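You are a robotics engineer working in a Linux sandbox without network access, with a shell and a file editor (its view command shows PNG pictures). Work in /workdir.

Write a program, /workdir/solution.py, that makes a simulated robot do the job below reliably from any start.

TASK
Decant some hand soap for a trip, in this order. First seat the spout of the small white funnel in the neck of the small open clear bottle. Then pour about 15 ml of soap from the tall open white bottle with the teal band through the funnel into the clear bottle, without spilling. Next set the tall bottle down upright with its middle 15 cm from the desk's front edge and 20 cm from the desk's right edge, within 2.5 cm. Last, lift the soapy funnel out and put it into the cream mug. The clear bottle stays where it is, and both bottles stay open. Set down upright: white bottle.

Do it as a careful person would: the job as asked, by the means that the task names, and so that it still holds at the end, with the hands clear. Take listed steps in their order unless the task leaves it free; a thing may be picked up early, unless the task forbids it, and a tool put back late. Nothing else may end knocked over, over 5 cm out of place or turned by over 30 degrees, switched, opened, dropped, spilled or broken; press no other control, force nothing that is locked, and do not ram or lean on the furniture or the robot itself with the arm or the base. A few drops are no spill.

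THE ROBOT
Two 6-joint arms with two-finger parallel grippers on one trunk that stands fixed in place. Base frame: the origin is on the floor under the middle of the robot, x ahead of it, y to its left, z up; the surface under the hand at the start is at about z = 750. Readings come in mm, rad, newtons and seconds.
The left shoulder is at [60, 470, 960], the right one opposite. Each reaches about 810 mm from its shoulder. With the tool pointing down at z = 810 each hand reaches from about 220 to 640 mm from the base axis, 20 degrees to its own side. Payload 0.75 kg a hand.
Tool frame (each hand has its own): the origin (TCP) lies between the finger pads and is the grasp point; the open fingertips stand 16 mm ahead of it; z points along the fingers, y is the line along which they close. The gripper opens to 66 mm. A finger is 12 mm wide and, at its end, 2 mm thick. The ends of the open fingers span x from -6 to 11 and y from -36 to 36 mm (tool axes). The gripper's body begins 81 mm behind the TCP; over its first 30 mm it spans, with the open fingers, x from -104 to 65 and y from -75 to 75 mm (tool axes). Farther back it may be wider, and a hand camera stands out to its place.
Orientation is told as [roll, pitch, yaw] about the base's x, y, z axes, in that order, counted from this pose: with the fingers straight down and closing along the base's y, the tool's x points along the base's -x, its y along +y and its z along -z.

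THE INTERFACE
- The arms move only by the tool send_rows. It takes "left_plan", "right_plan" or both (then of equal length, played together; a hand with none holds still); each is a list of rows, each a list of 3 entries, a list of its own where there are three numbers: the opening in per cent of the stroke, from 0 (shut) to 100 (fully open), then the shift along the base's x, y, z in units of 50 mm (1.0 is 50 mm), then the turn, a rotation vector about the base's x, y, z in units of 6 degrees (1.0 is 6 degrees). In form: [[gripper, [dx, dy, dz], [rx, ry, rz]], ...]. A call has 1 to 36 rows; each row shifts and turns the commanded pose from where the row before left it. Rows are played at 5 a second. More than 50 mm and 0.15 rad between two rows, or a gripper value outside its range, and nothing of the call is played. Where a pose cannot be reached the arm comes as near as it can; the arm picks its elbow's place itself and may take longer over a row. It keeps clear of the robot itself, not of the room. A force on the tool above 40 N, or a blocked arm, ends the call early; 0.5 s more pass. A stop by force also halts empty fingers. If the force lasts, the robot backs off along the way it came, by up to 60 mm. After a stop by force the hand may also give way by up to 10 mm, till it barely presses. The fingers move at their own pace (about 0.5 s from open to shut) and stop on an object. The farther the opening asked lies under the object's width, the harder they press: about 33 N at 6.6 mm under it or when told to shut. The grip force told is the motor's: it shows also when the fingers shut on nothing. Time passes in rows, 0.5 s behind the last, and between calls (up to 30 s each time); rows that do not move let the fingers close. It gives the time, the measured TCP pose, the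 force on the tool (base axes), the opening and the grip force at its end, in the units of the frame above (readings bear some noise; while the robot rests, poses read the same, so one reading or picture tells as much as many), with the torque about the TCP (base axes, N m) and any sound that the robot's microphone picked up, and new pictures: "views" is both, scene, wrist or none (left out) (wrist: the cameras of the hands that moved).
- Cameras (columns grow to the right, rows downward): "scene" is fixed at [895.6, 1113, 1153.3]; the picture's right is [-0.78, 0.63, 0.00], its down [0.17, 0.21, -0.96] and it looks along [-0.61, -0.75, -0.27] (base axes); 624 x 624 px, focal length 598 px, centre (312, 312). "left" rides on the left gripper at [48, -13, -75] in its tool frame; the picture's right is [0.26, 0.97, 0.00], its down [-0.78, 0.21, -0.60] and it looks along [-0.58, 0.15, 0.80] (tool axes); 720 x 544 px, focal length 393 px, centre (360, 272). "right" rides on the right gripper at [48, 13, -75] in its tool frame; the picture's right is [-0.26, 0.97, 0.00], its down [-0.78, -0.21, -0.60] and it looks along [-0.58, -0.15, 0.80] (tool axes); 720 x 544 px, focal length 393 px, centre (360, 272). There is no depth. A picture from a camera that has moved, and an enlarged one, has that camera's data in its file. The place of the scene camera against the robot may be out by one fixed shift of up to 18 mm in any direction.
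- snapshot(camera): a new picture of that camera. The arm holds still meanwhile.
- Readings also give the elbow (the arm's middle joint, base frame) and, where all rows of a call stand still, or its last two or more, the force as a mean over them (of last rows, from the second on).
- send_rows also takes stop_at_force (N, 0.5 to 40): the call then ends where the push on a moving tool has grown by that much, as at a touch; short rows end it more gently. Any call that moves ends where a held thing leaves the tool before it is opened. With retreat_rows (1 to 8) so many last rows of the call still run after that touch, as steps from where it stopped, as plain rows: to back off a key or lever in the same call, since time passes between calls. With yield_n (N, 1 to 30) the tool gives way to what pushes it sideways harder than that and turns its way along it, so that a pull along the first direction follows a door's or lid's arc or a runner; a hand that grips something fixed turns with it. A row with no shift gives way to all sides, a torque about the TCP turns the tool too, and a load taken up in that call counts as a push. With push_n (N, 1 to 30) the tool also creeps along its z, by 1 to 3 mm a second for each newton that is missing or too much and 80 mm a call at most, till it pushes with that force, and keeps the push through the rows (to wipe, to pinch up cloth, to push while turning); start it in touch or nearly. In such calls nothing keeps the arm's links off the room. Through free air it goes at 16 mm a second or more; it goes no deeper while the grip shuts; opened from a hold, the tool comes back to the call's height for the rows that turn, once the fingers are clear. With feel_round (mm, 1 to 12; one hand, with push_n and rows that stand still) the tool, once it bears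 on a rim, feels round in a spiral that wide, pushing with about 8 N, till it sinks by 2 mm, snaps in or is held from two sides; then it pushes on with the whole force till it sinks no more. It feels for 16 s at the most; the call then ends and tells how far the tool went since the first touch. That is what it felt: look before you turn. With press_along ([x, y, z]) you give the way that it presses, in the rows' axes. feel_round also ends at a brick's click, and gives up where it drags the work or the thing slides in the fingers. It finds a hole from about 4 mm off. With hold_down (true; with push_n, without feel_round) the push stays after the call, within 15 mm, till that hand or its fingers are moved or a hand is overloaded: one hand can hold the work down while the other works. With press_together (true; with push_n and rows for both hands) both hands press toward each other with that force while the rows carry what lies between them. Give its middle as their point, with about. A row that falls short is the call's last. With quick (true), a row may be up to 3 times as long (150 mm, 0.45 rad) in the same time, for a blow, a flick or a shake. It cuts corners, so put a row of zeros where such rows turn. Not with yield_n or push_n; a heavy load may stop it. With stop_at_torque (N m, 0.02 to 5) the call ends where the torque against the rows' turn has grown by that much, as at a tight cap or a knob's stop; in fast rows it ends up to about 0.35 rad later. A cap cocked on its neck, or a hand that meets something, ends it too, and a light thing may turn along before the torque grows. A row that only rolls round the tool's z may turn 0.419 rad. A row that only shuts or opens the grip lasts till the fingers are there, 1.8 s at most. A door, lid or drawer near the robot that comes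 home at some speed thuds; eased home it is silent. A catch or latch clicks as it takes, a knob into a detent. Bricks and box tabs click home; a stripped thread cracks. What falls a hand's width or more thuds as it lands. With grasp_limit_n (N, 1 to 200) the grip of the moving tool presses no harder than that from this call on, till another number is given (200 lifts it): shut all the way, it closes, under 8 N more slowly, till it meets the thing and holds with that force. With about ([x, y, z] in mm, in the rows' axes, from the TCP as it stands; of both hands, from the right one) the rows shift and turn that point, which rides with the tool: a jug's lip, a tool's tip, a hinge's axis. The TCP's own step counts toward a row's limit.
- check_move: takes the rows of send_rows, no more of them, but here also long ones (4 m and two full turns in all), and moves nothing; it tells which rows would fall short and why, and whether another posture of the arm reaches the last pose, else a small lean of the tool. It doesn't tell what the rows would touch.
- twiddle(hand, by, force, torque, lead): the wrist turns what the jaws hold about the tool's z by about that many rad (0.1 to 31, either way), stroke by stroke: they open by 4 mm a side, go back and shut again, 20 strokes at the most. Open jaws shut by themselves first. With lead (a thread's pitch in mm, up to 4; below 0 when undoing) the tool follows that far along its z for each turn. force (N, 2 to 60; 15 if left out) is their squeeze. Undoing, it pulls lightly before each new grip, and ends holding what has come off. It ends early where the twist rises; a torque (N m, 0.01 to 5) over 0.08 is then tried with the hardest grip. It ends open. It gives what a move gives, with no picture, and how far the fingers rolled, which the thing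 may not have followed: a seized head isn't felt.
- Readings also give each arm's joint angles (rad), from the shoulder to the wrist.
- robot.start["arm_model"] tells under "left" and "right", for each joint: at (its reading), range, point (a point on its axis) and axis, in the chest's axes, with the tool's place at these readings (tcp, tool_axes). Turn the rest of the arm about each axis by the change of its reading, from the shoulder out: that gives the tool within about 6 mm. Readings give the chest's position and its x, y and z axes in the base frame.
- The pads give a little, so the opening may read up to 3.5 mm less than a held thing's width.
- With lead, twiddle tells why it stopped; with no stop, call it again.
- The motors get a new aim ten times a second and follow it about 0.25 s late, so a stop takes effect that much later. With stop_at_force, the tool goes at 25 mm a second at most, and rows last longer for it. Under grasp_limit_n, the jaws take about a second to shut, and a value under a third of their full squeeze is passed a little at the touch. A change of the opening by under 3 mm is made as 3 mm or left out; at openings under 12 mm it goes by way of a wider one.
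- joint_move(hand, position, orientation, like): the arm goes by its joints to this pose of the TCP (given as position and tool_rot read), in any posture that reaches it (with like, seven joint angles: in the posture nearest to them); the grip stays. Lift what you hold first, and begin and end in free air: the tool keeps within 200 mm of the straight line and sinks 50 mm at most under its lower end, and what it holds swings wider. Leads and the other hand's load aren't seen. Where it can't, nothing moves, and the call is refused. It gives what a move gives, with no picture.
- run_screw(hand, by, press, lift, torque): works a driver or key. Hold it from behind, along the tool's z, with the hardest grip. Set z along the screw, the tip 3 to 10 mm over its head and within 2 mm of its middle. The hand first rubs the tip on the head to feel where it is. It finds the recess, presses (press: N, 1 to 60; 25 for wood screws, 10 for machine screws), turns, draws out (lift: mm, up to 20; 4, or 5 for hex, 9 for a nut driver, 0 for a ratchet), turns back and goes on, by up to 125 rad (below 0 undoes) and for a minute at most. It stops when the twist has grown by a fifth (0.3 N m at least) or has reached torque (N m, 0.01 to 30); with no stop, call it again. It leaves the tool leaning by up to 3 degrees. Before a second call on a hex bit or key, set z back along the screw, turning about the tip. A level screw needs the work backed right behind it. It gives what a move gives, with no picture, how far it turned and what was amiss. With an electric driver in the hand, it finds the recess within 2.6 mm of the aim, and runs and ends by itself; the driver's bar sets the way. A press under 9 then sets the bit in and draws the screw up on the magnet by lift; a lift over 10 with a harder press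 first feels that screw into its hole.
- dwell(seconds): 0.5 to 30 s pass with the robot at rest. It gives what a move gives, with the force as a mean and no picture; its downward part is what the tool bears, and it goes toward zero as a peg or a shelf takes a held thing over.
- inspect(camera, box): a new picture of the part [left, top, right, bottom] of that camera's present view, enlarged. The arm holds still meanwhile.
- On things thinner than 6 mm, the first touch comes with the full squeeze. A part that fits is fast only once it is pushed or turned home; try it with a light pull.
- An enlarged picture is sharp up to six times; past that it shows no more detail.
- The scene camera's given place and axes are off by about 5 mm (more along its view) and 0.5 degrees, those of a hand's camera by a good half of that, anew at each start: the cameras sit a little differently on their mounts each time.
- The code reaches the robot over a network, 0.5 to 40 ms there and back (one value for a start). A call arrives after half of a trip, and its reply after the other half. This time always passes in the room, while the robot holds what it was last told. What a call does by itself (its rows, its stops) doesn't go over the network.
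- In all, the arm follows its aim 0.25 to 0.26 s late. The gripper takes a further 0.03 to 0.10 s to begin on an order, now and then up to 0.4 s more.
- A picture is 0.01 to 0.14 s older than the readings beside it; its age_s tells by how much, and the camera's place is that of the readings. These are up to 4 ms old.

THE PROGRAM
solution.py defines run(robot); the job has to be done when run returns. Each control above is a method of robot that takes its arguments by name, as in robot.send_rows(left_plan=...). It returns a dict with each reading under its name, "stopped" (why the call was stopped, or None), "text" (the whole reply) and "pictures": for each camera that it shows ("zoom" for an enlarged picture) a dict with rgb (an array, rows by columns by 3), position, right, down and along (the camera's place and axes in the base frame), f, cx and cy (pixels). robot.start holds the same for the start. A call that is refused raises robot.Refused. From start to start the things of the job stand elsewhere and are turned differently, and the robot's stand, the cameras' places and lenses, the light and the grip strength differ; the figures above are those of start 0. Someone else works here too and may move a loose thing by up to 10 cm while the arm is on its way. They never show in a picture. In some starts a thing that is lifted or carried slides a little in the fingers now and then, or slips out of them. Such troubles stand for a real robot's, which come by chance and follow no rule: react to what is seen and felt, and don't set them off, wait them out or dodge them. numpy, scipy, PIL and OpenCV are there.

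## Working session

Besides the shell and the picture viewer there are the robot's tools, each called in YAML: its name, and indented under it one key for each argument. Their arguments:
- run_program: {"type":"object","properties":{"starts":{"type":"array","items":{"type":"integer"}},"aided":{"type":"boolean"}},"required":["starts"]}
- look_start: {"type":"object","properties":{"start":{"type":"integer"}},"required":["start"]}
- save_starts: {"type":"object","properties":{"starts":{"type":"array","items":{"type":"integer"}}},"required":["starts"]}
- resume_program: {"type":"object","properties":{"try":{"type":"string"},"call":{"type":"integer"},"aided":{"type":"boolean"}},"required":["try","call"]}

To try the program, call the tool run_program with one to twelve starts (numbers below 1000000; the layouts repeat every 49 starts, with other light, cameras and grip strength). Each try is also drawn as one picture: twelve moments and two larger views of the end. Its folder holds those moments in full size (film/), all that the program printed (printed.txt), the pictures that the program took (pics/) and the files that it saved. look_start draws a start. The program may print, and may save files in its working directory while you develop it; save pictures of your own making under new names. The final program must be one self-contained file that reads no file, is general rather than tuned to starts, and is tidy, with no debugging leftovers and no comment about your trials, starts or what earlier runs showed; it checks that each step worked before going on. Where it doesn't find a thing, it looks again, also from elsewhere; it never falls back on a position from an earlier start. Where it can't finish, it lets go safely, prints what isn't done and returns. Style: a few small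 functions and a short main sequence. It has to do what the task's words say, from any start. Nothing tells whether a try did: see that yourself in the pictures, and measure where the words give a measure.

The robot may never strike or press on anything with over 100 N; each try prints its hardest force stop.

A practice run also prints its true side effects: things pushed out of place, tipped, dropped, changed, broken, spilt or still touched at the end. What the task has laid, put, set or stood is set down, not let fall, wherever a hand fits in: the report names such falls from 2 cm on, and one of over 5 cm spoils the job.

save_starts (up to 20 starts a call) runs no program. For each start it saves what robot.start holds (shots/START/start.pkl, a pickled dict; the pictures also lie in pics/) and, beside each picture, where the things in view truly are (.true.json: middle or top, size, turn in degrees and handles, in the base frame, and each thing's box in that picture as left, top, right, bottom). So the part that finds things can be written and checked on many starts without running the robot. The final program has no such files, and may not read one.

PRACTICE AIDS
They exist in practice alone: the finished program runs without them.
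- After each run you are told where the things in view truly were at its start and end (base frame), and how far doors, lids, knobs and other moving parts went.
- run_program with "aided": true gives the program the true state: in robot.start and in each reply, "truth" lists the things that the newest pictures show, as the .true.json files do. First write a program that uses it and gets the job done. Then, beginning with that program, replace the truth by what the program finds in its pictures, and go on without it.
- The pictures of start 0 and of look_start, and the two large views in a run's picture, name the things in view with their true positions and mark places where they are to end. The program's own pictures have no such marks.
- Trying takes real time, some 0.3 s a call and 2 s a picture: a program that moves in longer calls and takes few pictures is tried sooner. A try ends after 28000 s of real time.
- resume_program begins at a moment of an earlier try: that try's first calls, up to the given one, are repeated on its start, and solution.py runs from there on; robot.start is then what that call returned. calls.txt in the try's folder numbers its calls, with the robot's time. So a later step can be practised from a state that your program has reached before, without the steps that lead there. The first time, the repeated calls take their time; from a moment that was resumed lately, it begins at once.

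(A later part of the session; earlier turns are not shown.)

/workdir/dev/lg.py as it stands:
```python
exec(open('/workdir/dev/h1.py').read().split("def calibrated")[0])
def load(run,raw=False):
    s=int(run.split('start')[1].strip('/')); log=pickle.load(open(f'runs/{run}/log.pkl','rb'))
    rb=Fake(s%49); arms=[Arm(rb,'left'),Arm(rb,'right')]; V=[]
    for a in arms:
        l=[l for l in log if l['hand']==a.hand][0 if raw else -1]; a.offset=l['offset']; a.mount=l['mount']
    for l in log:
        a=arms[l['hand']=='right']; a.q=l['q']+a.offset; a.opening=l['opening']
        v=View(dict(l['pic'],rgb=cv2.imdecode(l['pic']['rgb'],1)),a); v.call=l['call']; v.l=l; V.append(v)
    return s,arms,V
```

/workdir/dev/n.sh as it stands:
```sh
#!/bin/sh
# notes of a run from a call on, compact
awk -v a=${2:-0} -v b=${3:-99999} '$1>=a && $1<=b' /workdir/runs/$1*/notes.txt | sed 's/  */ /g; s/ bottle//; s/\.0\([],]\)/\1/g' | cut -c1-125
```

```bash
cd /workdir; for s in 50 52 57 59 66 70 73 77 81 86 90 53; do echo "== $s: $(grep 'true clear' runs/048_start$s/notes.txt | tail -7 | sed 's/true clear//; s/\.0//g; s/  */ /g' | tr '\n' ';')"; echo "    $(grep -E 'DONE|shut' runs/048_start$s/notes.txt | awk '{printf "%s %s %s; ",$1,$2,$3}')"; done; head -8 runs/049_start50/notes.txt
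```

```text
== 50:  94 [438, -42, 790] 3; 96 [438, -42, 789] 2; 98 [438, -41, 789] 0;123 [437, -40, 790] 2;125 [438, -41, 789] 0;253 [440, -46, 827] 5;255 [455, -107, 764] 91;
    51 shut 49.40; 137 DONE seat_funnel; 151 shut 27.80; 223 DONE pour; 237 DONE set_down; 252 shut 50.20; 289 DONE stow_funnel; 
== 52:  1 [496, -21, 789] 0; 70 [496, -20, 790] 2; 72 [495, -20, 790] 1; 74 [496, -21, 789] 0;257 [500, -21, 821] 5;259 [509, -88, 764] 91;
    49 shut 49.90; 82 DONE seat_funnel; 96 shut 27.40; 153 shut 27.80; 227 DONE pour; 242 DONE set_down; 256 shut 50.60; 287 DONE stow_funnel; 
== 57:  75 [492, -101, 790] 1; 77 [492, -100, 789] 0; 79 [493, -100, 790] 2; 81 [492, -101, 790] 2; 83 [492, -100, 789] 0;266 [492, -101, 789] 1;267 [492, -100, 789] 0;
    49 shut 48.30; 91 DONE seat_funnel; 106 shut 28.30; 164 shut 30.20; 233 DONE pour; 248 DONE set_down; 266 shut 50.00; 298 DONE stow_funnel; 
== 59:  95 [540, -7, 789] 1; 97 [540, -6, 789] 0;105 [539, -5, 790] 2;107 [540, -7, 789] 0;109 [540, -6, 789] 0;233 [540, -7, 789] 0;235 [540, -6, 789] 0;
    48 shut 48.60; 119 DONE seat_funnel; 136 shut 27.40; 205 DONE pour; 219 DONE set_down; 234 shut 49.80; 276 DONE stow_funnel; 
== 66:  1 [504, -105, 789] 0; 86 [504, -105, 789] 1; 88 [503, -104, 790] 1; 90 [504, -105, 789] 0; 92 [504, -104, 789] 0;377 [503, -105, 789] 0;379 [504, -104, 789] 0;
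    53 shut 49.40; 100 DONE seat_funnel; 127 shut 27.20; 204 shut 27.20; 276 shut 27.40; 348 DONE pour; 363 DONE set_down; 378 shut 50.20; 416 DONE stow_funnel; 
== 70: 137 [578, -137, 789] 1;139 [578, -137, 789] 0;149 [577, -138, 789] 1;151 [577, -137, 789] 1;153 [577, -138, 789] 0;285 [577, -138, 789] 1;286 [577, -138, 789] 0;
    52 shut 50.60; 161 DONE seat_funnel; 179 shut 27.50; 254 DONE pour; 270 DONE set_down; 285 shut 49.90; 313 DONE stow_funnel; 
== 73:  1 [498, -59, 789] 0; 87 [497, -58, 790] 1; 89 [498, -59, 789] 0;
    48 shut 50.50; 99 DONE seat_funnel; 126 shut 27.90; 193 shut 28.10; 265 DONE pour; 285 DONE set_down; 299 shut 49.60; 326 DONE stow_funnel; 
== 77:  73 [540, -33, 790] 1; 75 [541, -33, 789] 0; 89 [541, -33, 790] 1; 91 [541, -34, 789] 1; 95 [540, -33, 790] 2; 97 [540, -33, 789] 0;228 [544, -37, 789] 0;
    50 shut 49.80; 105 DONE seat_funnel; 120 shut 27.70; 192 DONE pour; 210 DONE set_down; 227 shut 48.60; 260 DONE stow_funnel; 
== 81: 161 [572, -88, 789] 0;173 [572, -87, 789] 1;175 [572, -88, 789] 0;209 [572, -87, 789] 1;211 [573, -87, 790] 2;213 [572, -87, 789] 1;215 [572, -88, 789] 0;
    53 shut 48.40; 223 DONE seat_funnel; 246 shut 28.80; 318 DONE pour; 334 DONE set_down; 354 shut 48.40; 389 DONE stow_funnel; 
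== 86:  1 [535, 41, 789] 0; 75 [534, 42, 789] 1; 79 [535, 42, 789] 0;395 [535, 42, 789] 1;396 [535, 42, 789] 0;
    48 shut 50.00; 87 DONE seat_funnel; 104 shut 27.30; 198 shut 27.30; 330 shut 27.60; 366 DONE pour; 381 DONE set_down; 396 shut 50.40; 427 DONE stow_funnel; 
== 90:  87 [562, 1, 789] 0;109 [562, 1, 789] 1;111 [562, 1, 789] 0;146 [562, 2, 789] 0;202 [561, 2, 790] 2;204 [562, 1, 789] 1;206 [562, 2, 789] 0;
    52 shut 50.40; 214 DONE seat_funnel; 232 shut 27.80; 278 shut 28.10; 356 DONE pour; 370 DONE set_down; 384 shut 50.20; 414 DONE stow_funnel; 
== 53:  78 [501, -80, 789] 0; 88 [501, -80, 789] 1; 89 [500, -80, 789] 1; 90 [500, -79, 790] 2; 92 [501, -80, 789] 0;369 [501, -80, 789] 1;371 [501, -80, 789] 0;
    49 shut 48.50; 102 DONE seat_funnel; 121 shut 28.10; 213 shut 27.60; 269 shut 27.60; 340 DONE pour; 355 DONE set_down; 370 shut 48.20; 447 shut 0.00; 506 shut 0.00; 609 shut 0.00; 696 shut 0.00; 746 shut 0.00; 
253       true funnel [439.0, -42.0, 847.0] 1
253       true clear [440.0, -45.0, 802.0] 5
253       true tall [296.0, -150.0, 840.0] 0
253       true mug [369.0, 252.0, 797.0] 0
253 trial A [ 0.2 -0.5 14.7] ([440.0, -45.0, 802.0], 5) ([439.0, -42.0, 847.0], 1)
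254       true funnel [438.0, -42.0, 835.0] 2
254       true clear [440.0, -45.0, 790.0] 6
255       true funnel [439.0, -43.0, 832.0] 2
```

```bash
cd /workdir; sh dev/n.sh 048_start53 355 450 | grep -vE "true (tall|clear|mug)|viewpoint" | cut -c1-110; sh dev/n.sh 048_start53 450 | grep -E "search funnel|funnel grip|TROUBLE|true funnel" | cut -c1-110 | head -40
```

```text
355 DONE set_down
355 funnel grip right 40.00 25.00 25.00
358 see right funnel [501.4 -74.3 805.6] ax[ 0.9 -0.5] 0.71
360 see right funnel [499.8 -75.5 805.1] ax[0.9 0.1] 0.70
362 see right funnel [499.9 -75.4 804.6] ax[0.9 0.2] 0.71
364 see right funnel [500.4 -75.2 804.1] ax[0.9 0.1] 0.70
367 see right funnel [500.6 -75.1 804.4] ax[0.9 0.1] 0.65
369 true funnel [502, -79, 834] 1
370 shut 48.20 [26.7 0.7 60.8] ax[-42.3 0.2] z-0.91
371 true funnel [504, -79, 874] 1
372 see right funnel [505. -72.2 844. ] ax[-0.2 -1.8] 0.70
372 plan mug 50.00 25.00 0.68 18.68
373 true funnel [307, 95, 900] 1
374 true funnel [307, 96, 900] 1
376 see left mug [304. 97.3 751.9] ax[1.7 2.8] 0.49
377 see left funnel [306. 96.3 873.2] ax[-0.3 -1.3] 0.62
378 true funnel [308, 101, 888] 0
379 see left mug [304.1 97.2 751.9] ax[1.6 2.8] 0.45
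380 see left funnel [306.1 100.3 860.7] ax[0.7 0.2] 0.65
381 true funnel [307, 101, 856] 1
382 true funnel [307, 100, 853] 1
383 see left mug [304. 97.2 752. ] ax[1.8 2.8] 0.40
384 true funnel [307, 100, 852] 1
384 see left funnel [305.1 100.4 825.3] ax[ 1.1 -0.1] 0.69
385 true funnel [307, 100, 818] 1
386 true funnel [307, 100, 786] 0
394 see left mug [305.7 98.4 754.2] ax[0.9 1.5] 0.45
395 mug floor 0.29
395 TROUBLE stow_funnel the funnel is not in the mug
426 search tall [ 328. -204. 750.] ax[0. 0.] 0.40 0.17
426 search mug [304. 100. 750.] ax[0. 0.] 0.38 0.12
426 search funnel [540. 512. 750.] ax[0. 0.] 0.12 0.10
426 search funnel [ 399.6 -296. 754.6] ax[93.4 0. ] z0.36 0.21 0.20
429 see right funnel [ 408.5 -263.1 736.3] ax[91. -3.8] z0.41 0.70
430 search clear [500. -76. 750.] ax[0. 0.] 0.33 0.14
430 funnel grip right 0.00 70.00 2.34
433 see right funnel [ 399.2 -251.6 757.7] ax[91. -3.7] z0.41 0.60
435 see right funnel [ 400.2 -250. 759.9] ax[93.1 -3.8] z0.36 0.62
437 see right funnel [ 400. -249.2 759.1] ax[92.7 -3.7] z0.37 0.62
439 see right funnel [ 400.2 -249.4 756.4] ax[91.2 -3.6] z0.41 0.62
441 see right funnel [ 399.4 -249.6 749.7] ax[85.7 -3.4] z0.51 0.60
447 shut 0.00 [54.2 0.5 30.4] ax[-93.7 0.3] z-0.35
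447 TROUBLE stow_funnel the fingers missed the funnel
478 search funnel [540. 512. 750.] ax[0. 0.] 0.11 0.10
478 search funnel [ 517.2 -291.7 754.6] ax[-46.7 80.9] z0.36 0.20 0.20
486 funnel grip right 0.00 70.00 17.57
506 TROUBLE stow_funnel the fingers missed the funnel
537 search funnel [604. 468. 750.] ax[0. 0.] 0.11 0.11
537 search funnel [ 507.6 -284. 808. ] ax[0. 0.] z-1.00 0.20 0.19
545 funnel grip right 0.00 70.00 2.75
559 TROUBLE stow_funnel stopped in row 1 (right hand): the force on the tool passed its limit at 46 N (the rea
590 search funnel [540. 512. 750.] ax[0. 0.] 0.12 0.10
590 search funnel [ 399.6 -278. 754.6] ax[93.4 0. ] z0.36 0.21 0.19
594 funnel grip right 0.00 70.00 10.49
609 TROUBLE stow_funnel the fingers missed the funnel
640 search funnel [604. 468. 750.] ax[0. 0.] 0.11 0.10
640 search funnel [ 399.6 -290. 754.6] ax[93.4 0. ] z0.36 0.21 0.18
644 funnel grip right 0.00 65.00 -7.31
644 TROUBLE stow_funnel the funnel is out of reach
674 search funnel [548. 508. 750.] ax[0. 0.] 0.13 0.11
674 search funnel [ 399.6 -290. 754.6] ax[93.4 0. ] z0.36 0.21 0.19
678 funnel grip right 0.00 70.00 1.74
696 TROUBLE stow_funnel the fingers missed the funnel
727 search funnel [604. 468. 750.] ax[0. 0.] 0.10 0.10
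727 search funnel [ 399.6 -290. 754.6] ax[93.4 0. ] z0.36 0.21 0.20
731 funnel grip right 0.00 70.00 17.66
746 TROUBLE stow_funnel the fingers missed the funnel
```

```bash
cd /workdir; for s in 57 90 59; do echo "== $s"; grep corner runs/048_start$s/notes.txt; a=$(grep "DONE pour" runs/048_start$s/notes.txt | awk '{print $1}'); b=$(grep "DONE set_down" runs/048_start$s/notes.txt | awk '{print $1}'); sh dev/n.sh 048_start$s $a $b | grep -vE "true (funnel|clear|mug)"; done; python3 dev/cd.py 048_start57 048_start90 048_start59 048_start70 048_start50 048_start53 2>&1 | cut -c1-200
```

```text
== 57
 33 corner 196.00 -456.00 0.64 0.75
233 true tall [500, -187, 880] 6
233 DONE pour
234 true tall [501, -188, 880] 6
235 true tall [361, -252, 881] 1
236 see right tall [ 344.8 -254. 785.3] ax[ 1. -1.4] 0.48
237 true tall [359, -256, 862] 1
238 true tall [360, -253, 867] 2
239 true tall [361, -254, 841] 1
240 true tall [363, -254, 840] 0
247 see right tall [ 350.4 -256.1 744.2] ax[ 0. -0.1] 0.46
248 DONE set_down
248 funnel grip left -30.00 70.00 24.12
== 90
 33 corner 252.00 -404.00 0.67 0.72
356 true tall [573, -82, 892] 7
356 DONE pour
357 true tall [573, -82, 893] 7
358 true tall [414, -201, 883] 2
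359 see right tall [ 404.5 -200.8 789.6] ax[-0.4 -1.4] 0.58
360 true tall [411, -205, 862] 2
361 true tall [411, -204, 841] 1
362 true tall [412, -204, 840] 0
369 see right tall [ 402.7 -206.2 745.8] ax[0.1 1.6] 0.60
370 DONE set_down
370 funnel grip left -20.00 60.00 25.00
== 59
 33 corner 248.00 -402.00 0.67 0.73
205 true tall [553, -89, 877] 7
205 DONE pour
206 true tall [553, -89, 878] 7
207 true tall [406, -200, 879] 1
208 true tall [405, -200, 878] 1
208 see right tall [ 400. -197.4 788. ] ax[-0.6 -1.3] 0.47
209 true tall [403, -204, 860] 1
210 true tall [404, -205, 840] 1
211 true tall [404, -206, 840] 0
218 see right tall [ 399.3 -203.8 749.5] ax[-0.4 -0.2] 0.53
219 DONE set_down
219 funnel grip left 40.00 50.00 24.47
048_start57 left 10 before 7.2 max 8.0 after 0.9 max 2.3 [ 1.2 -0.  -0.1 -1.9 -0.1  1.3] -> [ 1.   0.4 -0.7 -1.7  0.2  0.9 -0.2  0.5  0.1] [ 2.4 -2.7 -0.1]
048_start57 right 15 before 15.4 max 17.3 after 1.6 max 3.9 [ 0.5  0.4  0.4 -2.2  1.6  1. ] -> [-0.   1.1 -1.6 -1.5  2.4 -0.3  0.1 -0.2 -0.2] [ 0.6 -2.3  6.5]
048_start90 left 13 before 3.3 max 4.1 after 1.4 max 2.4 [ 1.6  0.2  0.  -3.1 -2.1  0.6] -> [ 1.8  0.1  0.  -3.3 -1.5  0.3  0.   0.3  0.1] [ 2.3 -1.4 -0.1]
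048_start90 right 12 before 8.9 max 11.7 after 1.3 max 3.6 [-1.9 -0.2 -0.   3.8  2.9 -0.1] -> [-2.2  0.3 -1.3  4.6  3.8 -0.   0.   0.2  0.2] [-0.5 -2.1  2.5]
048_start59 left 14 before 3.6 max 5.5 after 1.7 max 3.6 [ 1.4  0.2 -0.  -2.6 -1.3 -0.4] -> [ 1.1  0.5 -0.3 -2.5 -1.1 -0.4 -0.1  0.2  0.1] [-0.2  0.4  0.5]
048_start59 right 12 before 4.8 max 5.7 after 0.9 max 2.9 [-1.2  0.  -0.   2.5  2.3 -0.9] -> [-1.5  0.2 -0.4  2.8  2.3 -1.5 -0.2 -0.  -0.1] [ 0.4 -1.2  1.7]
048_start70 left 7 before 8.5 max 11.5 after 2.7 max 4.4 [ 0.5  0.1  0.  -0.7  1.5 -0.6] -> [ 0.3  0.1 -0.  -1.3  1.2 -0.2 -0.2  0.1  0. ] [ 0.7 -0.8  3.6]
048_start70 right 19 before 9.1 max 10.5 after 1.9 max 7.2 [-0.2  0.  -0.   0.5  2.7 -3.4] -> [-0.8  0.5 -1.2  1.1  2.6 -3.3 -0.2 -0.3 -0.4] [ 1.4 -2.2  2. ]
048_start50 left 13 before 5.8 max 7.6 after 1.5 max 3.0 [ 0.3  0.2 -0.   0.3 -2.2  1.4] -> [ 0.5 -0.7  1.5  0.2 -2.8  1.5 -0.2  0.2  0.2] [-0.5 -0.8 -0.4]
048_start50 right 12 before 4.3 max 5.3 after 1.1 max 2.7 [-0.4  0.1  0.   0.3 -0.2 -1.8] -> [ 0.  -0.   0.1  0.2 -0.3 -1.6 -0.   0.   0. ] [-0.1  1.2  0.4]
048_start53 left 10 before 3.1 max 4.7 after 1.8 max 4.9 [-1.1  0.  -0.2  2.3  1.2  0.5] -> [-1.1  0.2 -0.3  2.1  1.1  0.5  0.2  0.2  0.2] [-0.8 -0.5  0.3]
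048_start53 right 29 before 147.0 max 406.7 after 147.0 max 355.4 [-0.4 -0.  -0.2  2.5 -1.2 -1.2] -> [ 4.8 -7.4  1.1  8.1  4.8 -4.5  5.9 -1.  -0.1] [-21.9 -53.9 -10.9]
```

```bash
cd /workdir; wc -l src/*.py; cat src/a_geometry.py src/b_arm.py
```

```text
  101 src/a_geometry.py
  160 src/b_arm.py
  290 src/c_vision.py
  227 src/d_room.py
  338 src/e_steps.py
   48 src/f_main.py
 1164 total
"""Decant hand soap: seat the funnel, pour 15 ml, set the tall bottle down, put the funnel into the mug.

Lengths are in mm, poses are 4 x 4 matrices in the base frame. All places come from the hand cameras.
"""
import itertools
from collections import namedtuple
from contextlib import suppress

import cv2
import numpy as np
from scipy.ndimage import (gaussian_filter, gaussian_filter1d, map_coordinates, maximum_filter1d, minimum_filter1d,
                           uniform_filter1d)
from scipy.optimize import least_squares, lsq_linear
from scipy.spatial.transform import Rotation

DESK = 750.0
STAND_FRONT, STAND_TOP = 177.0, 832.0  # the plate that the arms stand on
X, Y, UP = np.eye(3)
DOWN = np.diag([-1.0, 1.0, -1.0])


class Trouble(Exception):
    """A step did not work."""


# ---------------------------------------------------------------- geometry

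def length(v):
    return np.linalg.norm(v, axis=-1)


def unit(v):
    return v / length(v)[..., None]


def spin(axis, angle=1.0):
    """Rotation matrices about an axis, for one angle or an array of them."""
    vectors = np.nan_to_num(np.asarray(angle, float)[..., None] * axis)
    return Rotation.from_rotvec(vectors.reshape(-1, 3)).as_matrix().reshape(vectors.shape + (3,))


def turn_between(a, b):
    return Rotation.from_matrix(b[:3, :3] @ a[:3, :3].T).as_rotvec()


def pose(position=(0, 0, 0), axes=np.eye(3)):
    out = np.zeros(np.broadcast_shapes(np.shape(position)[:-1], np.shape(axes)[:-2]) + (4, 4))
    out[..., :3, :3], out[..., :3, 3], out[..., 3, 3] = axes, position, 1
    return out


def carry(frame, points):
    """Points of a frame, told in the frame's parent."""
    return np.asarray(points, float) @ np.swapaxes(frame[..., :3, :3], -1, -2) + (
        frame[..., None, :3, 3] if np.ndim(points) > 1 else frame[..., :3, 3])


def raised(frame, height):
    return pose(np.multiply.outer(height, UP)) @ frame


def backed(frame, distance):
    return frame @ pose(np.multiply.outer(distance, -UP))


def heading(yaw):
    return spin(UP, np.radians(yaw))[..., 0]


def bearing(v):
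    return np.degrees(np.arctan2(v[..., 1], v[..., 0]))


def yaw_of(frame):
    """The heading of a tool pose: where it leans to, or, pointing down, the side away from its camera."""
    return bearing(frame[:3, 2] - frame[:3, 0])


def tool(yaw, lean):
    """Tool axes leaning from straight down toward a heading (degrees), with the camera underneath."""
    return spin(UP, np.radians(yaw)) @ spin(-Y, np.radians(lean)) @ DOWN


def tilt_of(frame):
    return np.degrees(np.arctan2(length(frame[..., :2, 2]), frame[..., 2, 2]))


def levelled(frame, position):
    """A frame put upright at a position by the least turn."""
    return pose(position, spin(unit(np.cross(frame[:3, 2], UP) + 1e-12), np.radians(tilt_of(frame))) @ frame[:3, :3])


def between(a, b, steps):
    share = np.arange(1, steps + 1) / steps
    return pose(a[:3, 3] + np.outer(share, b[:3, 3] - a[:3, 3]), spin(turn_between(a, b), share) @ a[:3, :3])


def combinations(*choices):
    return [np.array(column, float) for column in zip(*itertools.product(*choices))]


# ---------------------------------------------------------------- arms

JOINTS = [0, 1, 3, 4, 5, 6]
UPPER_ARM, FOREARM, HAND = np.array([59.5, 0.0, 300.0]), 300.0, 199.7
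PLAY = np.array([1.5, 21.0, 6.0, 1.0, 1.5, 1.0]) / 1000  # how far an aim must lead each joint to overcome friction
LOOSE = PLAY > 0.003
OPEN = 66.0
FINGER_BALLS = np.array([(4, 2, 10, 7), (3, 5, -6, 11), (1, 10, -26, 18), (0, 16, -54, 27)], float)
BODY_BALLS = np.array([(0, 50, -95, 30), (0, -50, -95, 30), (0, 0, -100, 38), (50, 0, -85, 24), (-82, 0, -118, 32),
                       (-45, 0, -140, 28), (0, 0, -150, 42), (0, 0, -200, 42)], float)


def both_fingers(parts, opening):
    """Rows (x, y from the inner face, z, ...) of one finger, for both fingers in the tool frame."""
    one = parts + np.eye(parts.shape[1])[1] * opening / 2
    return np.vstack([one, one * (1 - 2 * np.eye(parts.shape[1])[1])])


class Arm:
    """Kinematics and motion of one arm. Angles and poses are the real ones: the readings plus the joints' offsets."""

    def __init__(self, robot, hand):
        self.robot, self.hand, self.other = robot, hand, None
        self.side = 1 if hand == 'left' else -1
        model = robot.start['arm_model'][hand]
        self.shoulder = np.add(model['point'][1], robot.start['chest position'])
        self.limits = np.array(model['range'])[JOINTS]
        self.signs = np.array([-self.side, 1, 1, -self.side, 1, -self.side])
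        self.offset, self.grip, self.claim = np.zeros(6), 100.0, ()  # claim: postures that the other arm has to leave free
        self.holds, self.held, self.width = None, None, 0  # what is in the fingers, its pose in the tool frame, the grip's width
        self.read(robot.start)
        self.mount = self.told_mount = np.linalg.inv(self.pose) @ picture_pose(robot.start['pictures'][hand])
        self.aim, self.arrived, self.slack = self.q, self.q, np.zeros(6)

    def links(self, q):
        """Elbow, wrist and the tool's pose for joint angles."""
        a = np.moveaxis(q * self.signs, -1, 0)
        upper = spin(UP, a[0]) @ spin(Y, a[1])
        fore = upper @ spin(Y, a[2])
        axes = fore @ spin(UP, a[3]) @ spin(Y, a[4]) @ spin(UP, a[5])
        elbow = self.shoulder + upper @ UPPER_ARM
        wrist = elbow + FOREARM * fore[..., 2]
        return elbow, wrist, pose(wrist + HAND * axes[..., 2], axes)

    def joints(self, frame):
        """Joint angles for tool poses, with the wrist always bent the same way; NaN out of reach."""
        x, y, z = np.moveaxis(frame[..., :3, 3] - HAND * frame[..., :3, 2] - self.shoulder, -1, 0)
        upper, crook = length(UPPER_ARM), np.arctan2(UPPER_ARM[0], UPPER_ARM[2])
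        cosine = (x * x + y * y + z * z - upper ** 2 - FOREARM ** 2) / (2 * upper * FOREARM)
        fold = np.arccos(np.where(np.abs(cosine) < 1, cosine, np.nan))
        base = np.arctan2(y, x)
        lift = np.arctan2(np.hypot(x, y), z) - np.arctan2(FOREARM * np.sin(fold), upper + FOREARM * np.cos(fold))
        m = spin(-Y, lift + fold) @ spin(-UP, base) @ frame[..., :3, :3]
        return np.stack([base, lift - crook, fold + crook, np.arctan2(m[..., 1, 2], m[..., 0, 2]),
                         np.arccos(np.clip(m[..., 2, 2], -1, 1)), np.arctan2(m[..., 2, 1], -m[..., 2, 0])], -1) * self.signs

    def ease(self, q):
        """How far (rad) postures are from joint limits, a stretched elbow, a straight wrist and self-contact."""
        q = q - self.offset
        limit = np.minimum(q - self.limits[:, 0], self.limits[:, 1] - q).min(-1) - 0.06
        others = (q[..., 2] - 0.72, q[..., 4] - 0.22, 1.45 + q[..., 4] * np.cos(q[..., 5]))
        return np.nan_to_num(np.min([limit, *others], 0), nan=-1.0)

    def balls(self, q, loaded=True):
        """Balls (x, y, z, radius) that cover the fingers, the hand, the forearm and what is held."""
        elbow, wrist, frame = self.links(np.nan_to_num(q))
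        hand = np.vstack([both_fingers(FINGER_BALLS, self.opening), BODY_BALLS])
        if self.holds and loaded:
            hand = np.vstack([hand, *(np.r_[carry(self.held, z * UP), r] for r, z in self.holds.balls)])
        fore = wrist[..., None, :] + (elbow - wrist)[..., None, :] * np.array([[0.2], [0.45], [0.7], [1.0]])
        centres = np.concatenate([carry(frame, hand[:, :3]), fore], -2)
        return np.concatenate([centres, np.broadcast_to(np.r_[hand[:, 3], [40] * 4][:, None], centres[..., :1].shape)], -1)

    def read(self, reply):
        self.opening = reply[self.hand + '_opening']
        axes = Rotation.from_euler('xyz', reply[self.hand + '_tool_rot']).as_matrix() @ DOWN
        self.locate(pose(reply[self.hand + '_position'], axes))

    def locate(self, told):
        self.q = self.joints(told) + self.offset
        self.pose = self.links(self.q)[2]

    def play(self, aims, rest=0, **options):
        """Send joint aims as rows."""
        rows, frames = [], self.links(np.array([self.aim, *aims]) - self.offset)[2]
        for a, b in zip(frames, frames[1:]):
            shift, turn = b[:3, 3] - a[:3, 3], turn_between(a, b)
            n = int(max(length(shift) / 49, length(turn) / 0.148)) + 1
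            rows += [[self.grip, (shift / 50 / n).tolist(), (np.degrees(turn) / 6 / n).tolist()]] * n
        rows += [[self.grip, [0, 0, 0], [0, 0, 0]]] * rest
        for i in range(0, len(rows), 36):
            reply = self.robot.send_rows(**{self.hand + '_plan': rows[i:i + 36]}, **options)
            self.read(reply)
            self.other.read(reply)
            slipped = self.holds and self.opening < self.width - 6
            if reply['stopped'] or slipped:
                self.aim, self.arrived, self.slack = self.q, self.q, np.zeros(6)
                self.holds = None if slipped else self.holds
                raise Trouble(reply['stopped'] or 'what was held slipped out')
        self.aim = aims[-1] if len(aims) else self.aim

    def follow(self, path, rest=0):
        """Go through joint postures, leading each joint by its play. At rest, the joints creep and use some of it up."""
        self.slack = np.clip(self.slack - (self.q - self.arrived) * LOOSE, -PLAY, PLAY)
        sag, aims = self.aim - self.q - self.slack, []
        for q, step in zip(path, np.diff([self.q, *path], axis=0)):
            self.slack = np.clip(self.slack + PLAY * step / 0.0006, -PLAY, PLAY)
            aims.append(q + sag + self.slack)
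        self.play(aims, rest)
        self.arrived = self.q

    def settle(self):
        """Take the lead off the joints, so that they creep no more."""
        lead, self.slack = self.slack, np.zeros(6)
        self.play([self.aim - lead], 3)
        self.arrived = self.q

    def trace(self, frames, rest=0):
        """Go through tool poses, one per row."""
        path = self.joints(frames)
        if self.ease(path).min() < -0.15 or np.abs(np.diff([self.q, *path], axis=0)).max() > 0.6:
            raise Trouble(f'the {self.hand} arm cannot follow its path')
        self.follow(path, rest)

    def move(self, goal, step=25.0, within=None):
        """Go straight to a pose at so many mm a row, then correct till it is within so many mm."""
        span = max(length(goal[:3, 3] - self.pose[:3, 3]), 300 * length(turn_between(self.pose, goal)))
        self.trace(between(self.pose, goal, int(span / step) + 1))
        for _ in range(6 if within else 0):
            if max(length(goal[:3, 3] - self.pose[:3, 3]), 70 * length(turn_between(self.pose, goal))) < within:
                break
            self.trace(goal[None])

    def nudge(self, point, shift):
        """Shift a point of the tool a little: by the wrist, with the shoulder going one way only and the elbow still."""
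        frames = self.links(self.q + np.eye(6) / 1000)[2] @ np.linalg.inv(self.pose)
        slopes = np.c_[carry(frames, point) - point, Rotation.from_matrix(frames[:, :3, :3]).as_rotvec()].T * 1000
        weight, up = np.array([1, 1, 0.2, 10, 10, 10]), float(shift[2] > 0)
        bounds = [-1, -up, 0, -1, -1, -1], [1, 1 - up, 1e-9, 1, 1, 1]
        step = lsq_linear(slopes * weight[:, None], np.r_[shift, 0, 0, 0] * weight, bounds).x
        self.follow(self.q + np.outer([0.5, 1], step), 1)

    def dip(self, point, depth):
        """Lower a point of the tool a little by the shoulder alone, so that nothing goes sideways if it is stopped."""
        self.follow(self.q + np.outer([0.5, 1], np.eye(6)[1] * depth / length((point - self.shoulder)[:2])), 1)

    def glide(self, way):
        """Go through a few joint postures, straight in joint space."""
        self.follow(np.vstack([np.linspace(a, b, int((np.abs(b - a) * [14, 14, 12, 8, 9, 8]).max()) + 2)[1:]
                               for a, b in zip(way, way[1:])]))

    def set_opening(self, mm, squeeze=200):
        self.grip = float(np.clip(mm / OPEN * 100, 0, 100))
        self.play([], 1, grasp_limit_n=squeeze)
        self.play([], 3)

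    def calibrate(self, offset, mount):
        self.offset, self.mount = offset, mount
        self.q, self.aim, self.arrived = self.q + offset, self.aim + offset, self.arrived + offset
        self.pose = self.links(self.q)[2]
```

```bash
cd /workdir; cat src/c_vision.py
```

```text
# ---------------------------------------------------------------- seeing

# A round thing, all as (radius, height): its profile, its open rims, and cylinders (with their x) and balls that cover it.
# Of a clear wall both faces show: walls tells how far inside the profile.
Shape = namedtuple('Shape', 'name profile rims bulk balls walls', defaults=((), (0,)))
FUNNEL = Shape('funnel', ((4.8, 0), (5.4, 25.3), (25.5, 51.5), (25.5, 58)), ((25.5, 58), (24.7, 58)), ((26, 58, 0),), ((6, 6), (26, 52)))
CLEAR = Shape('clear bottle', ((12.8, 0.5), (14.55, 3), (14.55, 55.3), (9, 66.2), (9, 78)),
              tuple((9.3, z, 2.65) for z in (70.55, 71.45, 73.2, 74.1)), ((15, 78, 0),), walls=(0, 0.55))
TALL = Shape('tall bottle', ((33, 0), (35, 3), (35, 129), (34.2, 134), (32.3, 138.5), (14, 164.8), (14, 180)),
             ((14, 180), (13, 180)), ((35, 150, 0), (14, 180, 0)), ((40, 28), (38, 62), (38, 95), (37, 128), (15, 170)))
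MUG = Shape('mug', ((36, 0), (39, 4), (39, 95)), ((39, 95), (35, 95)), ((39, 95, 0), (10, 86, 50), (12, 84, 66)))
HANDLE = [(46, 0, 81), (52, 0, 81), (58, 0, 79), (65, 0, 74), (70, 0, 66), (72, 0, 56), (69, 0, 44), (62, 0, 31), (52, 0, 21)]


class View:
    """A picture of a hand camera; free marks the part that the fingers do not hide."""

    def __init__(self, picture, arm):
        self.arm, self.q, self.opening = arm, arm.q - arm.offset, arm.opening
        self.f, self.centre = picture['f'], np.array([picture['cx'], picture['cy']]) - 0.5
        self.light = cv2.GaussianBlur(picture['rgb'].astype(np.float32), (0, 0), 0.7)
        self.place()

    def place(self, shift=(0, 0, 0)):
        """Take the camera's pose from the arm's present calibration."""
        self.tool = pose(shift) @ self.arm.links(self.q + self.arm.offset)[2]
        self.camera = self.tool @ self.arm.mount
        self.eye, self.free = self.camera[:3, 3], np.ones(self.light.shape[:2], np.float32)
        for finger in both_fingers(finger_edges([-1, 75]).reshape(-1, 3), self.opening).reshape(2, -1, 3):
            self.hide(carry(self.tool, finger))

    def hide(self, points):
        """Mark what lies behind a convex body as hidden."""
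        if np.min((points - self.eye) @ self.camera[:3, 2]) > 2:
            cv2.fillConvexPoly(self.free, cv2.convexHull(self.project(points).astype(np.int32)), 0.0)

    def project(self, points):
        seen = (points - self.eye) @ self.camera[:3, :3]
        return self.centre + self.f * seen[..., :2] / np.maximum(seen[..., 2:], 1.0)

    def rays(self, pixels):
        """Directions to pixels, in the camera's frame."""
        return unit(np.c_[(pixels - self.centre) / self.f, np.ones(len(pixels))])


def finger_edges(back):
    """The four long edges of a finger so far behind its tip, with y counted from the tip's inner face."""
    tip = np.array([(9.0, 1.1, 16), (9.0, 0, 16), (-0.9, 0, 16), (-0.9, 1.1, 16)])
    return tip + np.multiply.outer(back, [(0.2, 0.44, -1), (0.2, 0.09, -1), (-0.34, 0.09, -1), (-0.34, 0.44, -1)])


def sample(image, pixels):
    """Values of an image at any array of pixels; zero outside."""
    flat = np.resize(pixels.astype(np.float32), (pixels.size // 2000 + 1, 1000, 2))
    values = cv2.remap(image, flat, None, cv2.INTER_LINEAR).reshape((-1,) + image.shape[2:])
    return values[:pixels.size // 2].reshape(pixels.shape[:-1] + image.shape[2:])


def skin(shape, place):
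    """Points all round a shape."""
    return carry(place, np.vstack([(r + 1) * heading(np.arange(0, 360, 15)) + z * UP for r, z in shape.profile]))


def picture_pose(picture):
    return pose(picture['position'], Rotation.from_matrix(np.transpose([picture[k] for k in ('right', 'down', 'along')])).as_matrix())


def outline(shape, eye, step):
    """Points and tangents of the edges of a shape that show from an eye, in the shape's frame."""
    def circle(r, z, pitch=0):
        turn = np.linspace(0, 1, max(12, int(2 * np.pi * r / step)), endpoint=False)
        return r * heading(360 * turn) + np.outer(z + pitch * turn, UP), heading(360 * turn + 90)
    above = eye[2] > shape.profile[-1][1]
    parts = [circle(r, z) for r, z in shape.profile[:-1 if above else None]]
    for (r0, z0), (r1, z1) in zip(shape.profile, shape.profile[1:]):
        cosine = (r0 + (r0 - r1) / (z1 - z0) * (z0 - eye[2])) / (length(eye[:2]) + 1e-6)
        for side in (-1, 1) if abs(cosine) < 1 else ():
            out = heading(bearing(eye) + side * np.degrees(np.arccos(cosine)))
            edge = (r1 - r0) * out + (z1 - z0) * UP
            n = int(length(edge) / step) + 1
            parts.append((r0 * out + z0 * UP + np.outer((np.arange(n) + 0.5) / n, edge), np.tile(unit(edge), (n, 1))))
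    points, tangents = map(np.vstack, zip(*parts))
    reach = np.geomspace(0.6, 200, 30)
    line = points[:, None] + unit(eye - points)[:, None] * np.r_[-reach, reach][:, None]
    radii, heights = np.transpose(shape.profile)
    shows = np.all(length(line[..., :2]) > np.interp(line[..., 2], heights, radii, left=0, right=0) - 0.15, 1)
    faces = [((points - wall * unit(points * [1, 1, 0]))[shows], tangents[shows]) for wall in shape.walls]
    return map(np.vstack, zip(*faces, *(circle(*rim) for rim in shape.rims if above)))


def edge_scan(view, shape, place, reach):
    """Edge strength along the normals of an outline in half pixels, and how the outline moves with the place."""
    height = shape.profile[-1][1]
    scale = view.f / length(view.eye - carry(place, UP * height / 2))
    local, tangents = outline(shape, carry(np.linalg.inv(place), view.eye), max(height / 60, 3 / scale))
    pixels = view.project(carry(place, local))
    along = unit(view.project(carry(place, local + 0.1 * tangents)) - pixels + 1e-9)
    normal = along[:, ::-1] * [1, -1]
    shift = np.stack([np.sum((view.project(carry(place, local + e)) - pixels) * normal, 1) * 20 for e in np.eye(3) / 10], 1)
    tilt = np.cross(local - height * UP, shift)[:, :2]
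    half = int(reach * scale) + 8
    scan = pixels[:, None] + normal[:, None] * np.arange(-half, half + 0.1, 0.5)[:, None]
    light = np.mean([sample(view.light, scan + along[:, None] * s) for s in range(-2, 3)], 0)
    slope = np.sqrt(np.mean(np.gradient(light, 0.5, axis=1) ** 2, -1))
    seen = minimum_filter1d(sample(view.free, scan), 9) > 0.99
    edge = slope ** 2 / (slope ** 2 + 4) * (slope / (maximum_filter1d(slope, 7) + 1e-6)) ** 2
    parts = np.where(seen, edge - 0.7 * uniform_filter1d(edge, 25), 0.1), slope * seen, np.c_[shift, tilt]
    return [part[seen.mean(1) > 0.3] for part in parts]


def best_step(scans, sigma, share, done):
    """The change of place that lays the outlines on most edges, by a shrinking random search."""
    rng, moves = np.random.default_rng(0), np.vstack([scan[2] for scan in scans])
    tries = rng.normal(size=(2500, 5)) * sigma * share
    for blur in np.geomspace(max(share * np.sqrt(np.mean((moves * sigma) ** 2) / 20), 1.5), 1.0, 6):
        score = -0.5 * np.sum(((tries + done) / sigma) ** 2, 1) / blur
        for edge, _, move in scans:
            columns = np.clip(tries @ move.T + edge.shape[1] / 2, 0, edge.shape[1] - 1).astype(int)
            score += gaussian_filter1d(edge, blur)[np.arange(len(edge)), columns].sum(1)
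        elite = tries[np.argsort(-score)[:60]]
        cover = np.linalg.inv(moves.T @ moves / len(moves) / blur ** 2 + np.diag(4 / (share * sigma) ** 2))
        tries = np.vstack([elite, np.repeat(elite, 25, 0) + rng.normal(size=(1500, 5)) @ np.linalg.cholesky(cover).T])
    return elite[0]


def last_step(scans, sigma, done):
    """The change of place that brings the outlines nearest to the edges beside them, by least squares."""
    slope = np.vstack([s[:, s.shape[1] // 2 - 4:s.shape[1] // 2 + 5] for _, s, _ in scans])
    moves, peak = np.vstack([scan[2] for scan in scans]), 1 + np.argmax(slope[:, 1:-1], 1)
    a, b, c = (slope[np.arange(len(peak)), peak + i] for i in (-1, 0, 1))
    miss = peak - 4 + np.clip((c - a) / (2 * (2 * b - a - c) + 1e-6), -0.5, 0.5)
    trust, step = (b >= np.maximum(a, c)) * (a * c > 0) * b ** 2 / (b ** 2 + 4) / 4, np.zeros(5)
    for _ in range(3):
        weighted = moves.T * trust / (1 + ((miss - moves @ step) / 1.5) ** 2)
        step = np.linalg.solve(weighted @ moves + np.diag(sigma ** -2), weighted @ miss - done / sigma ** 2)
    return step


def fit(views, shape, place, spread, lean=0.02):
    """The place of a shape near a guess (spread in mm, lean in rad), and how well its edges show there (0 to 1)."""
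    sigma, done = np.r_[np.broadcast_to(spread, 3), lean, lean] + 1e-6, np.zeros(5)
    top = pose(UP * shape.profile[-1][1])
    for share in (1.0, 0.6, 0.25, 0, 0):
        scans = [edge_scan(view, shape, place, 2.5 * share * sigma[:3].max()) for view in views]
        if sum(len(scan[0]) for scan in scans) < 10:
            return place, 0.0
        step = best_step(scans, sigma, share, done) if share else last_step(scans, sigma, done)
        done, place = done + step, place @ top @ pose(step[:3], spin(np.r_[step[3:], 0])) @ np.linalg.inv(top)
    seen = np.concatenate([slope[:, 16] > 0 for _, slope, _ in scans])
    edges = np.concatenate([edge[:, 15:18].max(1) for edge, _, _ in scans])
    return place, edges[seen].sum() / max(seen.sum(), 70)


def edge_directions(view, blur):
    """Edge strength with its direction as a doubled angle, so that edges add up whichever side is the bright one."""
    slope = (cv2.Sobel(view.light, cv2.CV_32F, 1, 0) + 1j * cv2.Sobel(view.light, cv2.CV_32F, 0, 1)) / 8
    square = np.mean(slope ** 2, -1) * cv2.erode(view.free, np.ones((7, 7)))
    square /= gaussian_filter(np.abs(square), 2.5) + 1.5
    return gaussian_filter(square, blur) - 0.6 * gaussian_filter(square, 3 * blur)


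def agreement(view, shape, places, grid):
    """For many places at once: how well the outline of a shape lies along edges, and how much of it is in view."""
    middle = UP * shape.profile[-1][1] / 2
    eyes = np.einsum('nji,nj->ni', places[:, :3, :3], view.eye - places[:, :3, 3]) - middle
    facing = places @ pose(axes=spin(UP, np.radians(bearing(eyes))))
    kinds = np.rint(12 * np.arccos(unit(eyes)[:, 2])) + 100 * np.rint(3 * np.log(length(eyes)))
    shown = sample(view.free, view.project(carry(places, middle))) > 0
    field = edge_directions(view, max(1.2, 0.45 * grid * view.f / np.median(length(eyes))))
    field, result = np.dstack([field.real, field.imag, view.free]).astype(np.float32), np.zeros((2, len(places)))
    for kind in np.unique(kinds[shown]):
        which = np.flatnonzero(shown & (kinds == kind))
        eye = np.mean([length(eyes[which, :2]), 0 * which, eyes[which, 2]], 1) + middle
        points, tangents = outline(shape, eye, middle[2] / 5)
        pixels = view.project(carry(facing[which], points))
        u, v = np.moveaxis(unit(view.project(carry(facing[which], points + 0.1 * tangents)) - pixels + 1e-9), -1, 0)
        real, imaginary, free = np.moveaxis(sample(field, pixels), -1, 0)
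        result[:, which] = np.mean([real * (v * v - u * u) - imaginary * 2 * u * v, free], -1)
    return result


def search(views, shape, places, grid=4, count=1):
    """The best of many places for a shape over all views, far from each other, each with how well it shows there."""
    total, weight = sum(agreement(view, shape, places, grid) for view in views)
    score, middles = total / (weight + 0.3 * np.sqrt(len(views))), carry(places, UP * shape.profile[-1][1] / 2)
    for _ in range(count):
        best = np.argmax(score)
        yield places[best], score[best]
        score[length(middles - middles[best]) < 40] = 0


def best_of(found):
    return max(found, key=lambda pair: pair[1])


def locate(views, shape, guess, spread, lean):
    """Fit a shape near a guess; if its edges show poorly there, search farther round."""
    near, steps = fit(views, shape, guess, spread, lean), np.linspace(-1, 1, 21) * (2 * spread + 10)
    if near[1] > 0.42:
        return near
    far = search(views, shape, pose(np.transpose(combinations(steps, steps, steps))) @ guess, steps[11])
    return best_of([near, fit(views, shape, next(far)[0], 3, 2 * lean), fit(views, shape, guess, 2 * spread, 3 * lean)])


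def turn_to_handle(views, place):
    """Turn the mug's place so that its x axis points along the handle, which shows as two edges side by side."""
    turned, score = place @ pose(axes=spin(UP, np.radians(np.arange(0, 360, 3)))), 0
    for view in views:
        line, field = view.project(carry(turned, HANDLE)), edge_directions(view, 1.5)
        across = unit(np.gradient(line, axis=1) + 1e-9)[..., ::-1] * [1, -1]
        sides = line + np.multiply.outer([(5, -5), (7.5, -7.5)], across * view.f / length(view.eye - carry(place, 60 * UP)))
        edges = np.real((sample(field.real, sides) - 1j * sample(field.imag, sides)) * (across @ [1, 1j]) ** 2)
        score += edges.max(0).sum((0, 2))
    return turned[np.argmax(gaussian_filter1d(score, 1, mode='wrap'))]


def desk_edge(views, axis, across, along):
    """Where the bright top of the desk begins, going along the x or y axis (0 or 1), and how sharply (0 to 1)."""
    grid = np.multiply.outer(across, (X, Y)[axis])[:, None] + np.multiply.outer(along, (Y, X)[axis]) + DESK * UP
    steps, weight = 0, 0.3
    for view in views:
        free = cv2.erode(sample(view.free, view.project(grid)), np.ones((5, 5)))
        light = gaussian_filter(np.log(sample(view.light.min(-1), view.project(grid)) + 10), 1)
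        steps, weight = steps + free * np.tanh(6 * np.gradient(light, axis=0)), weight + free
    score = gaussian_filter1d(np.mean(steps / weight, 1), 1)
    return across[np.argmax(score)], score.max()


# ---------------------------------------------------------------- calibration

def camera_shift(views):
    """How far a camera sits off its nominal mount, from the outline of the dark fingers in front of it."""
    bright = np.max([view.light.max(-1) / np.percentile(view.light.max(-1), 90) for view in views], 0)
    dark, view = (bright < 0.45).astype(np.uint8), views[0]
    depth = cv2.distanceTransform(dark, cv2.DIST_L2, 5) - cv2.distanceTransform(1 - dark, cv2.DIST_L2, 5)
    edges, tip = finger_edges(np.linspace(2, 30, 10)), finger_edges(0)
    points = both_fingers(np.vstack([edges[:, 0], edges[:, 2], np.linspace(tip[1], tip[2], 10)[1:-1]]), view.opening)

    def misfit(shift):
        pixels = view.project(carry(view.tool, points - shift))
        return np.r_[map_coordinates(depth, pixels.T[::-1], order=1, mode='nearest'), shift / 3]
    starts = np.transpose(combinations(*[np.arange(-9, 10, 3)] * 3))
    return least_squares(misfit, min(starts, key=lambda shift: np.abs(misfit(shift)).sum()), loss='soft_l1').x


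def matches(views):
    """Features that two views share: the numbers of the views and the rays to them in each camera's frame."""
    sift, features, rows = cv2.SIFT_create(1500, contrastThreshold=0.02), [], []
    for view in views:
        grey = cv2.normalize(view.light.mean(-1), None, 0, 255, cv2.NORM_MINMAX, cv2.CV_8U)
        points, words = sift.detectAndCompute(grey, cv2.erode(view.free, np.ones((25, 25))).astype(np.uint8))
        features.append((view.rays(np.reshape([p.pt for p in points], (-1, 2)) - 0.25), words))
    for (i, (a, words)), (j, (b, others)) in itertools.combinations(enumerate(features), 2):
        if min(len(a), len(b)) > 10:
            pairs = cv2.BFMatcher().knnMatch(words, others, k=2)
            rows += [(i, j, a[m.queryIdx], b[m.trainIdx]) for m, second in pairs if m.distance < 0.7 * second.distance][:80]
    if len(rows) < 100:
        raise Trouble('the cameras show too little')
    return map(np.array, zip(*rows))


def calibrate(arms, views):
    """Find the joint offsets and camera mounts with which all views agree and the desk has its known height."""
    first, second, a, b = matches(views)
    mounts = {arm: pose(camera_shift([view for view in views if view.arm is arm])) @ arm.mount for arm in arms}
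    usual = np.array([0.02, 0.005, 0.005, 0.05, 0.03, 0.05, 0.004, 0.004, 0.004])

    def settings(x):
        return {arm: (p[:6], mounts[arm] @ pose(axes=spin(p[6:]))) for arm, p in zip(arms, x.reshape(-1, 9) * usual)}

    def misfit(x):
        chosen = settings(x)
        cameras = np.array([view.arm.links(view.q + chosen[view.arm][0])[2] @ chosen[view.arm][1] for view in views])
        u, v = (np.einsum('nij,nj->ni', cameras[k, :3, :3], rays) for k, rays in ((first, a), (second, b)))
        base, across = cameras[second, :3, 3] - cameras[first, :3, 3], np.cross(u, v)
        apart = np.sum(base * across, 1) / np.hypot(length(np.cross(base, u)), length(np.cross(base, v)))
        height = cameras[first, 2, 3] + u[:, 2] * np.sum(np.cross(base, v) * across, 1) / length(across) ** 2
        return np.r_[apart * views[0].f, (height - DESK) * length(across)]
    x = np.zeros(9 * len(arms))
    for tolerance in np.geomspace(40, 2, 20):
        miss = misfit(x)
        weight = 0.7 / tolerance / (1 + (miss / tolerance) ** 2)
        slopes = np.array([(misfit(x + e / 1000) - miss) * 1000 * weight for e in np.eye(len(x))])
        x -= np.linalg.solve(slopes @ slopes.T + np.eye(len(x)), slopes @ (miss * weight) + x)
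    for arm, setting in settings(x).items():
        arm.calibrate(*setting)
    for view in views:
        view.place()
    return np.median(np.abs(misfit(x)[:len(a)]))
```

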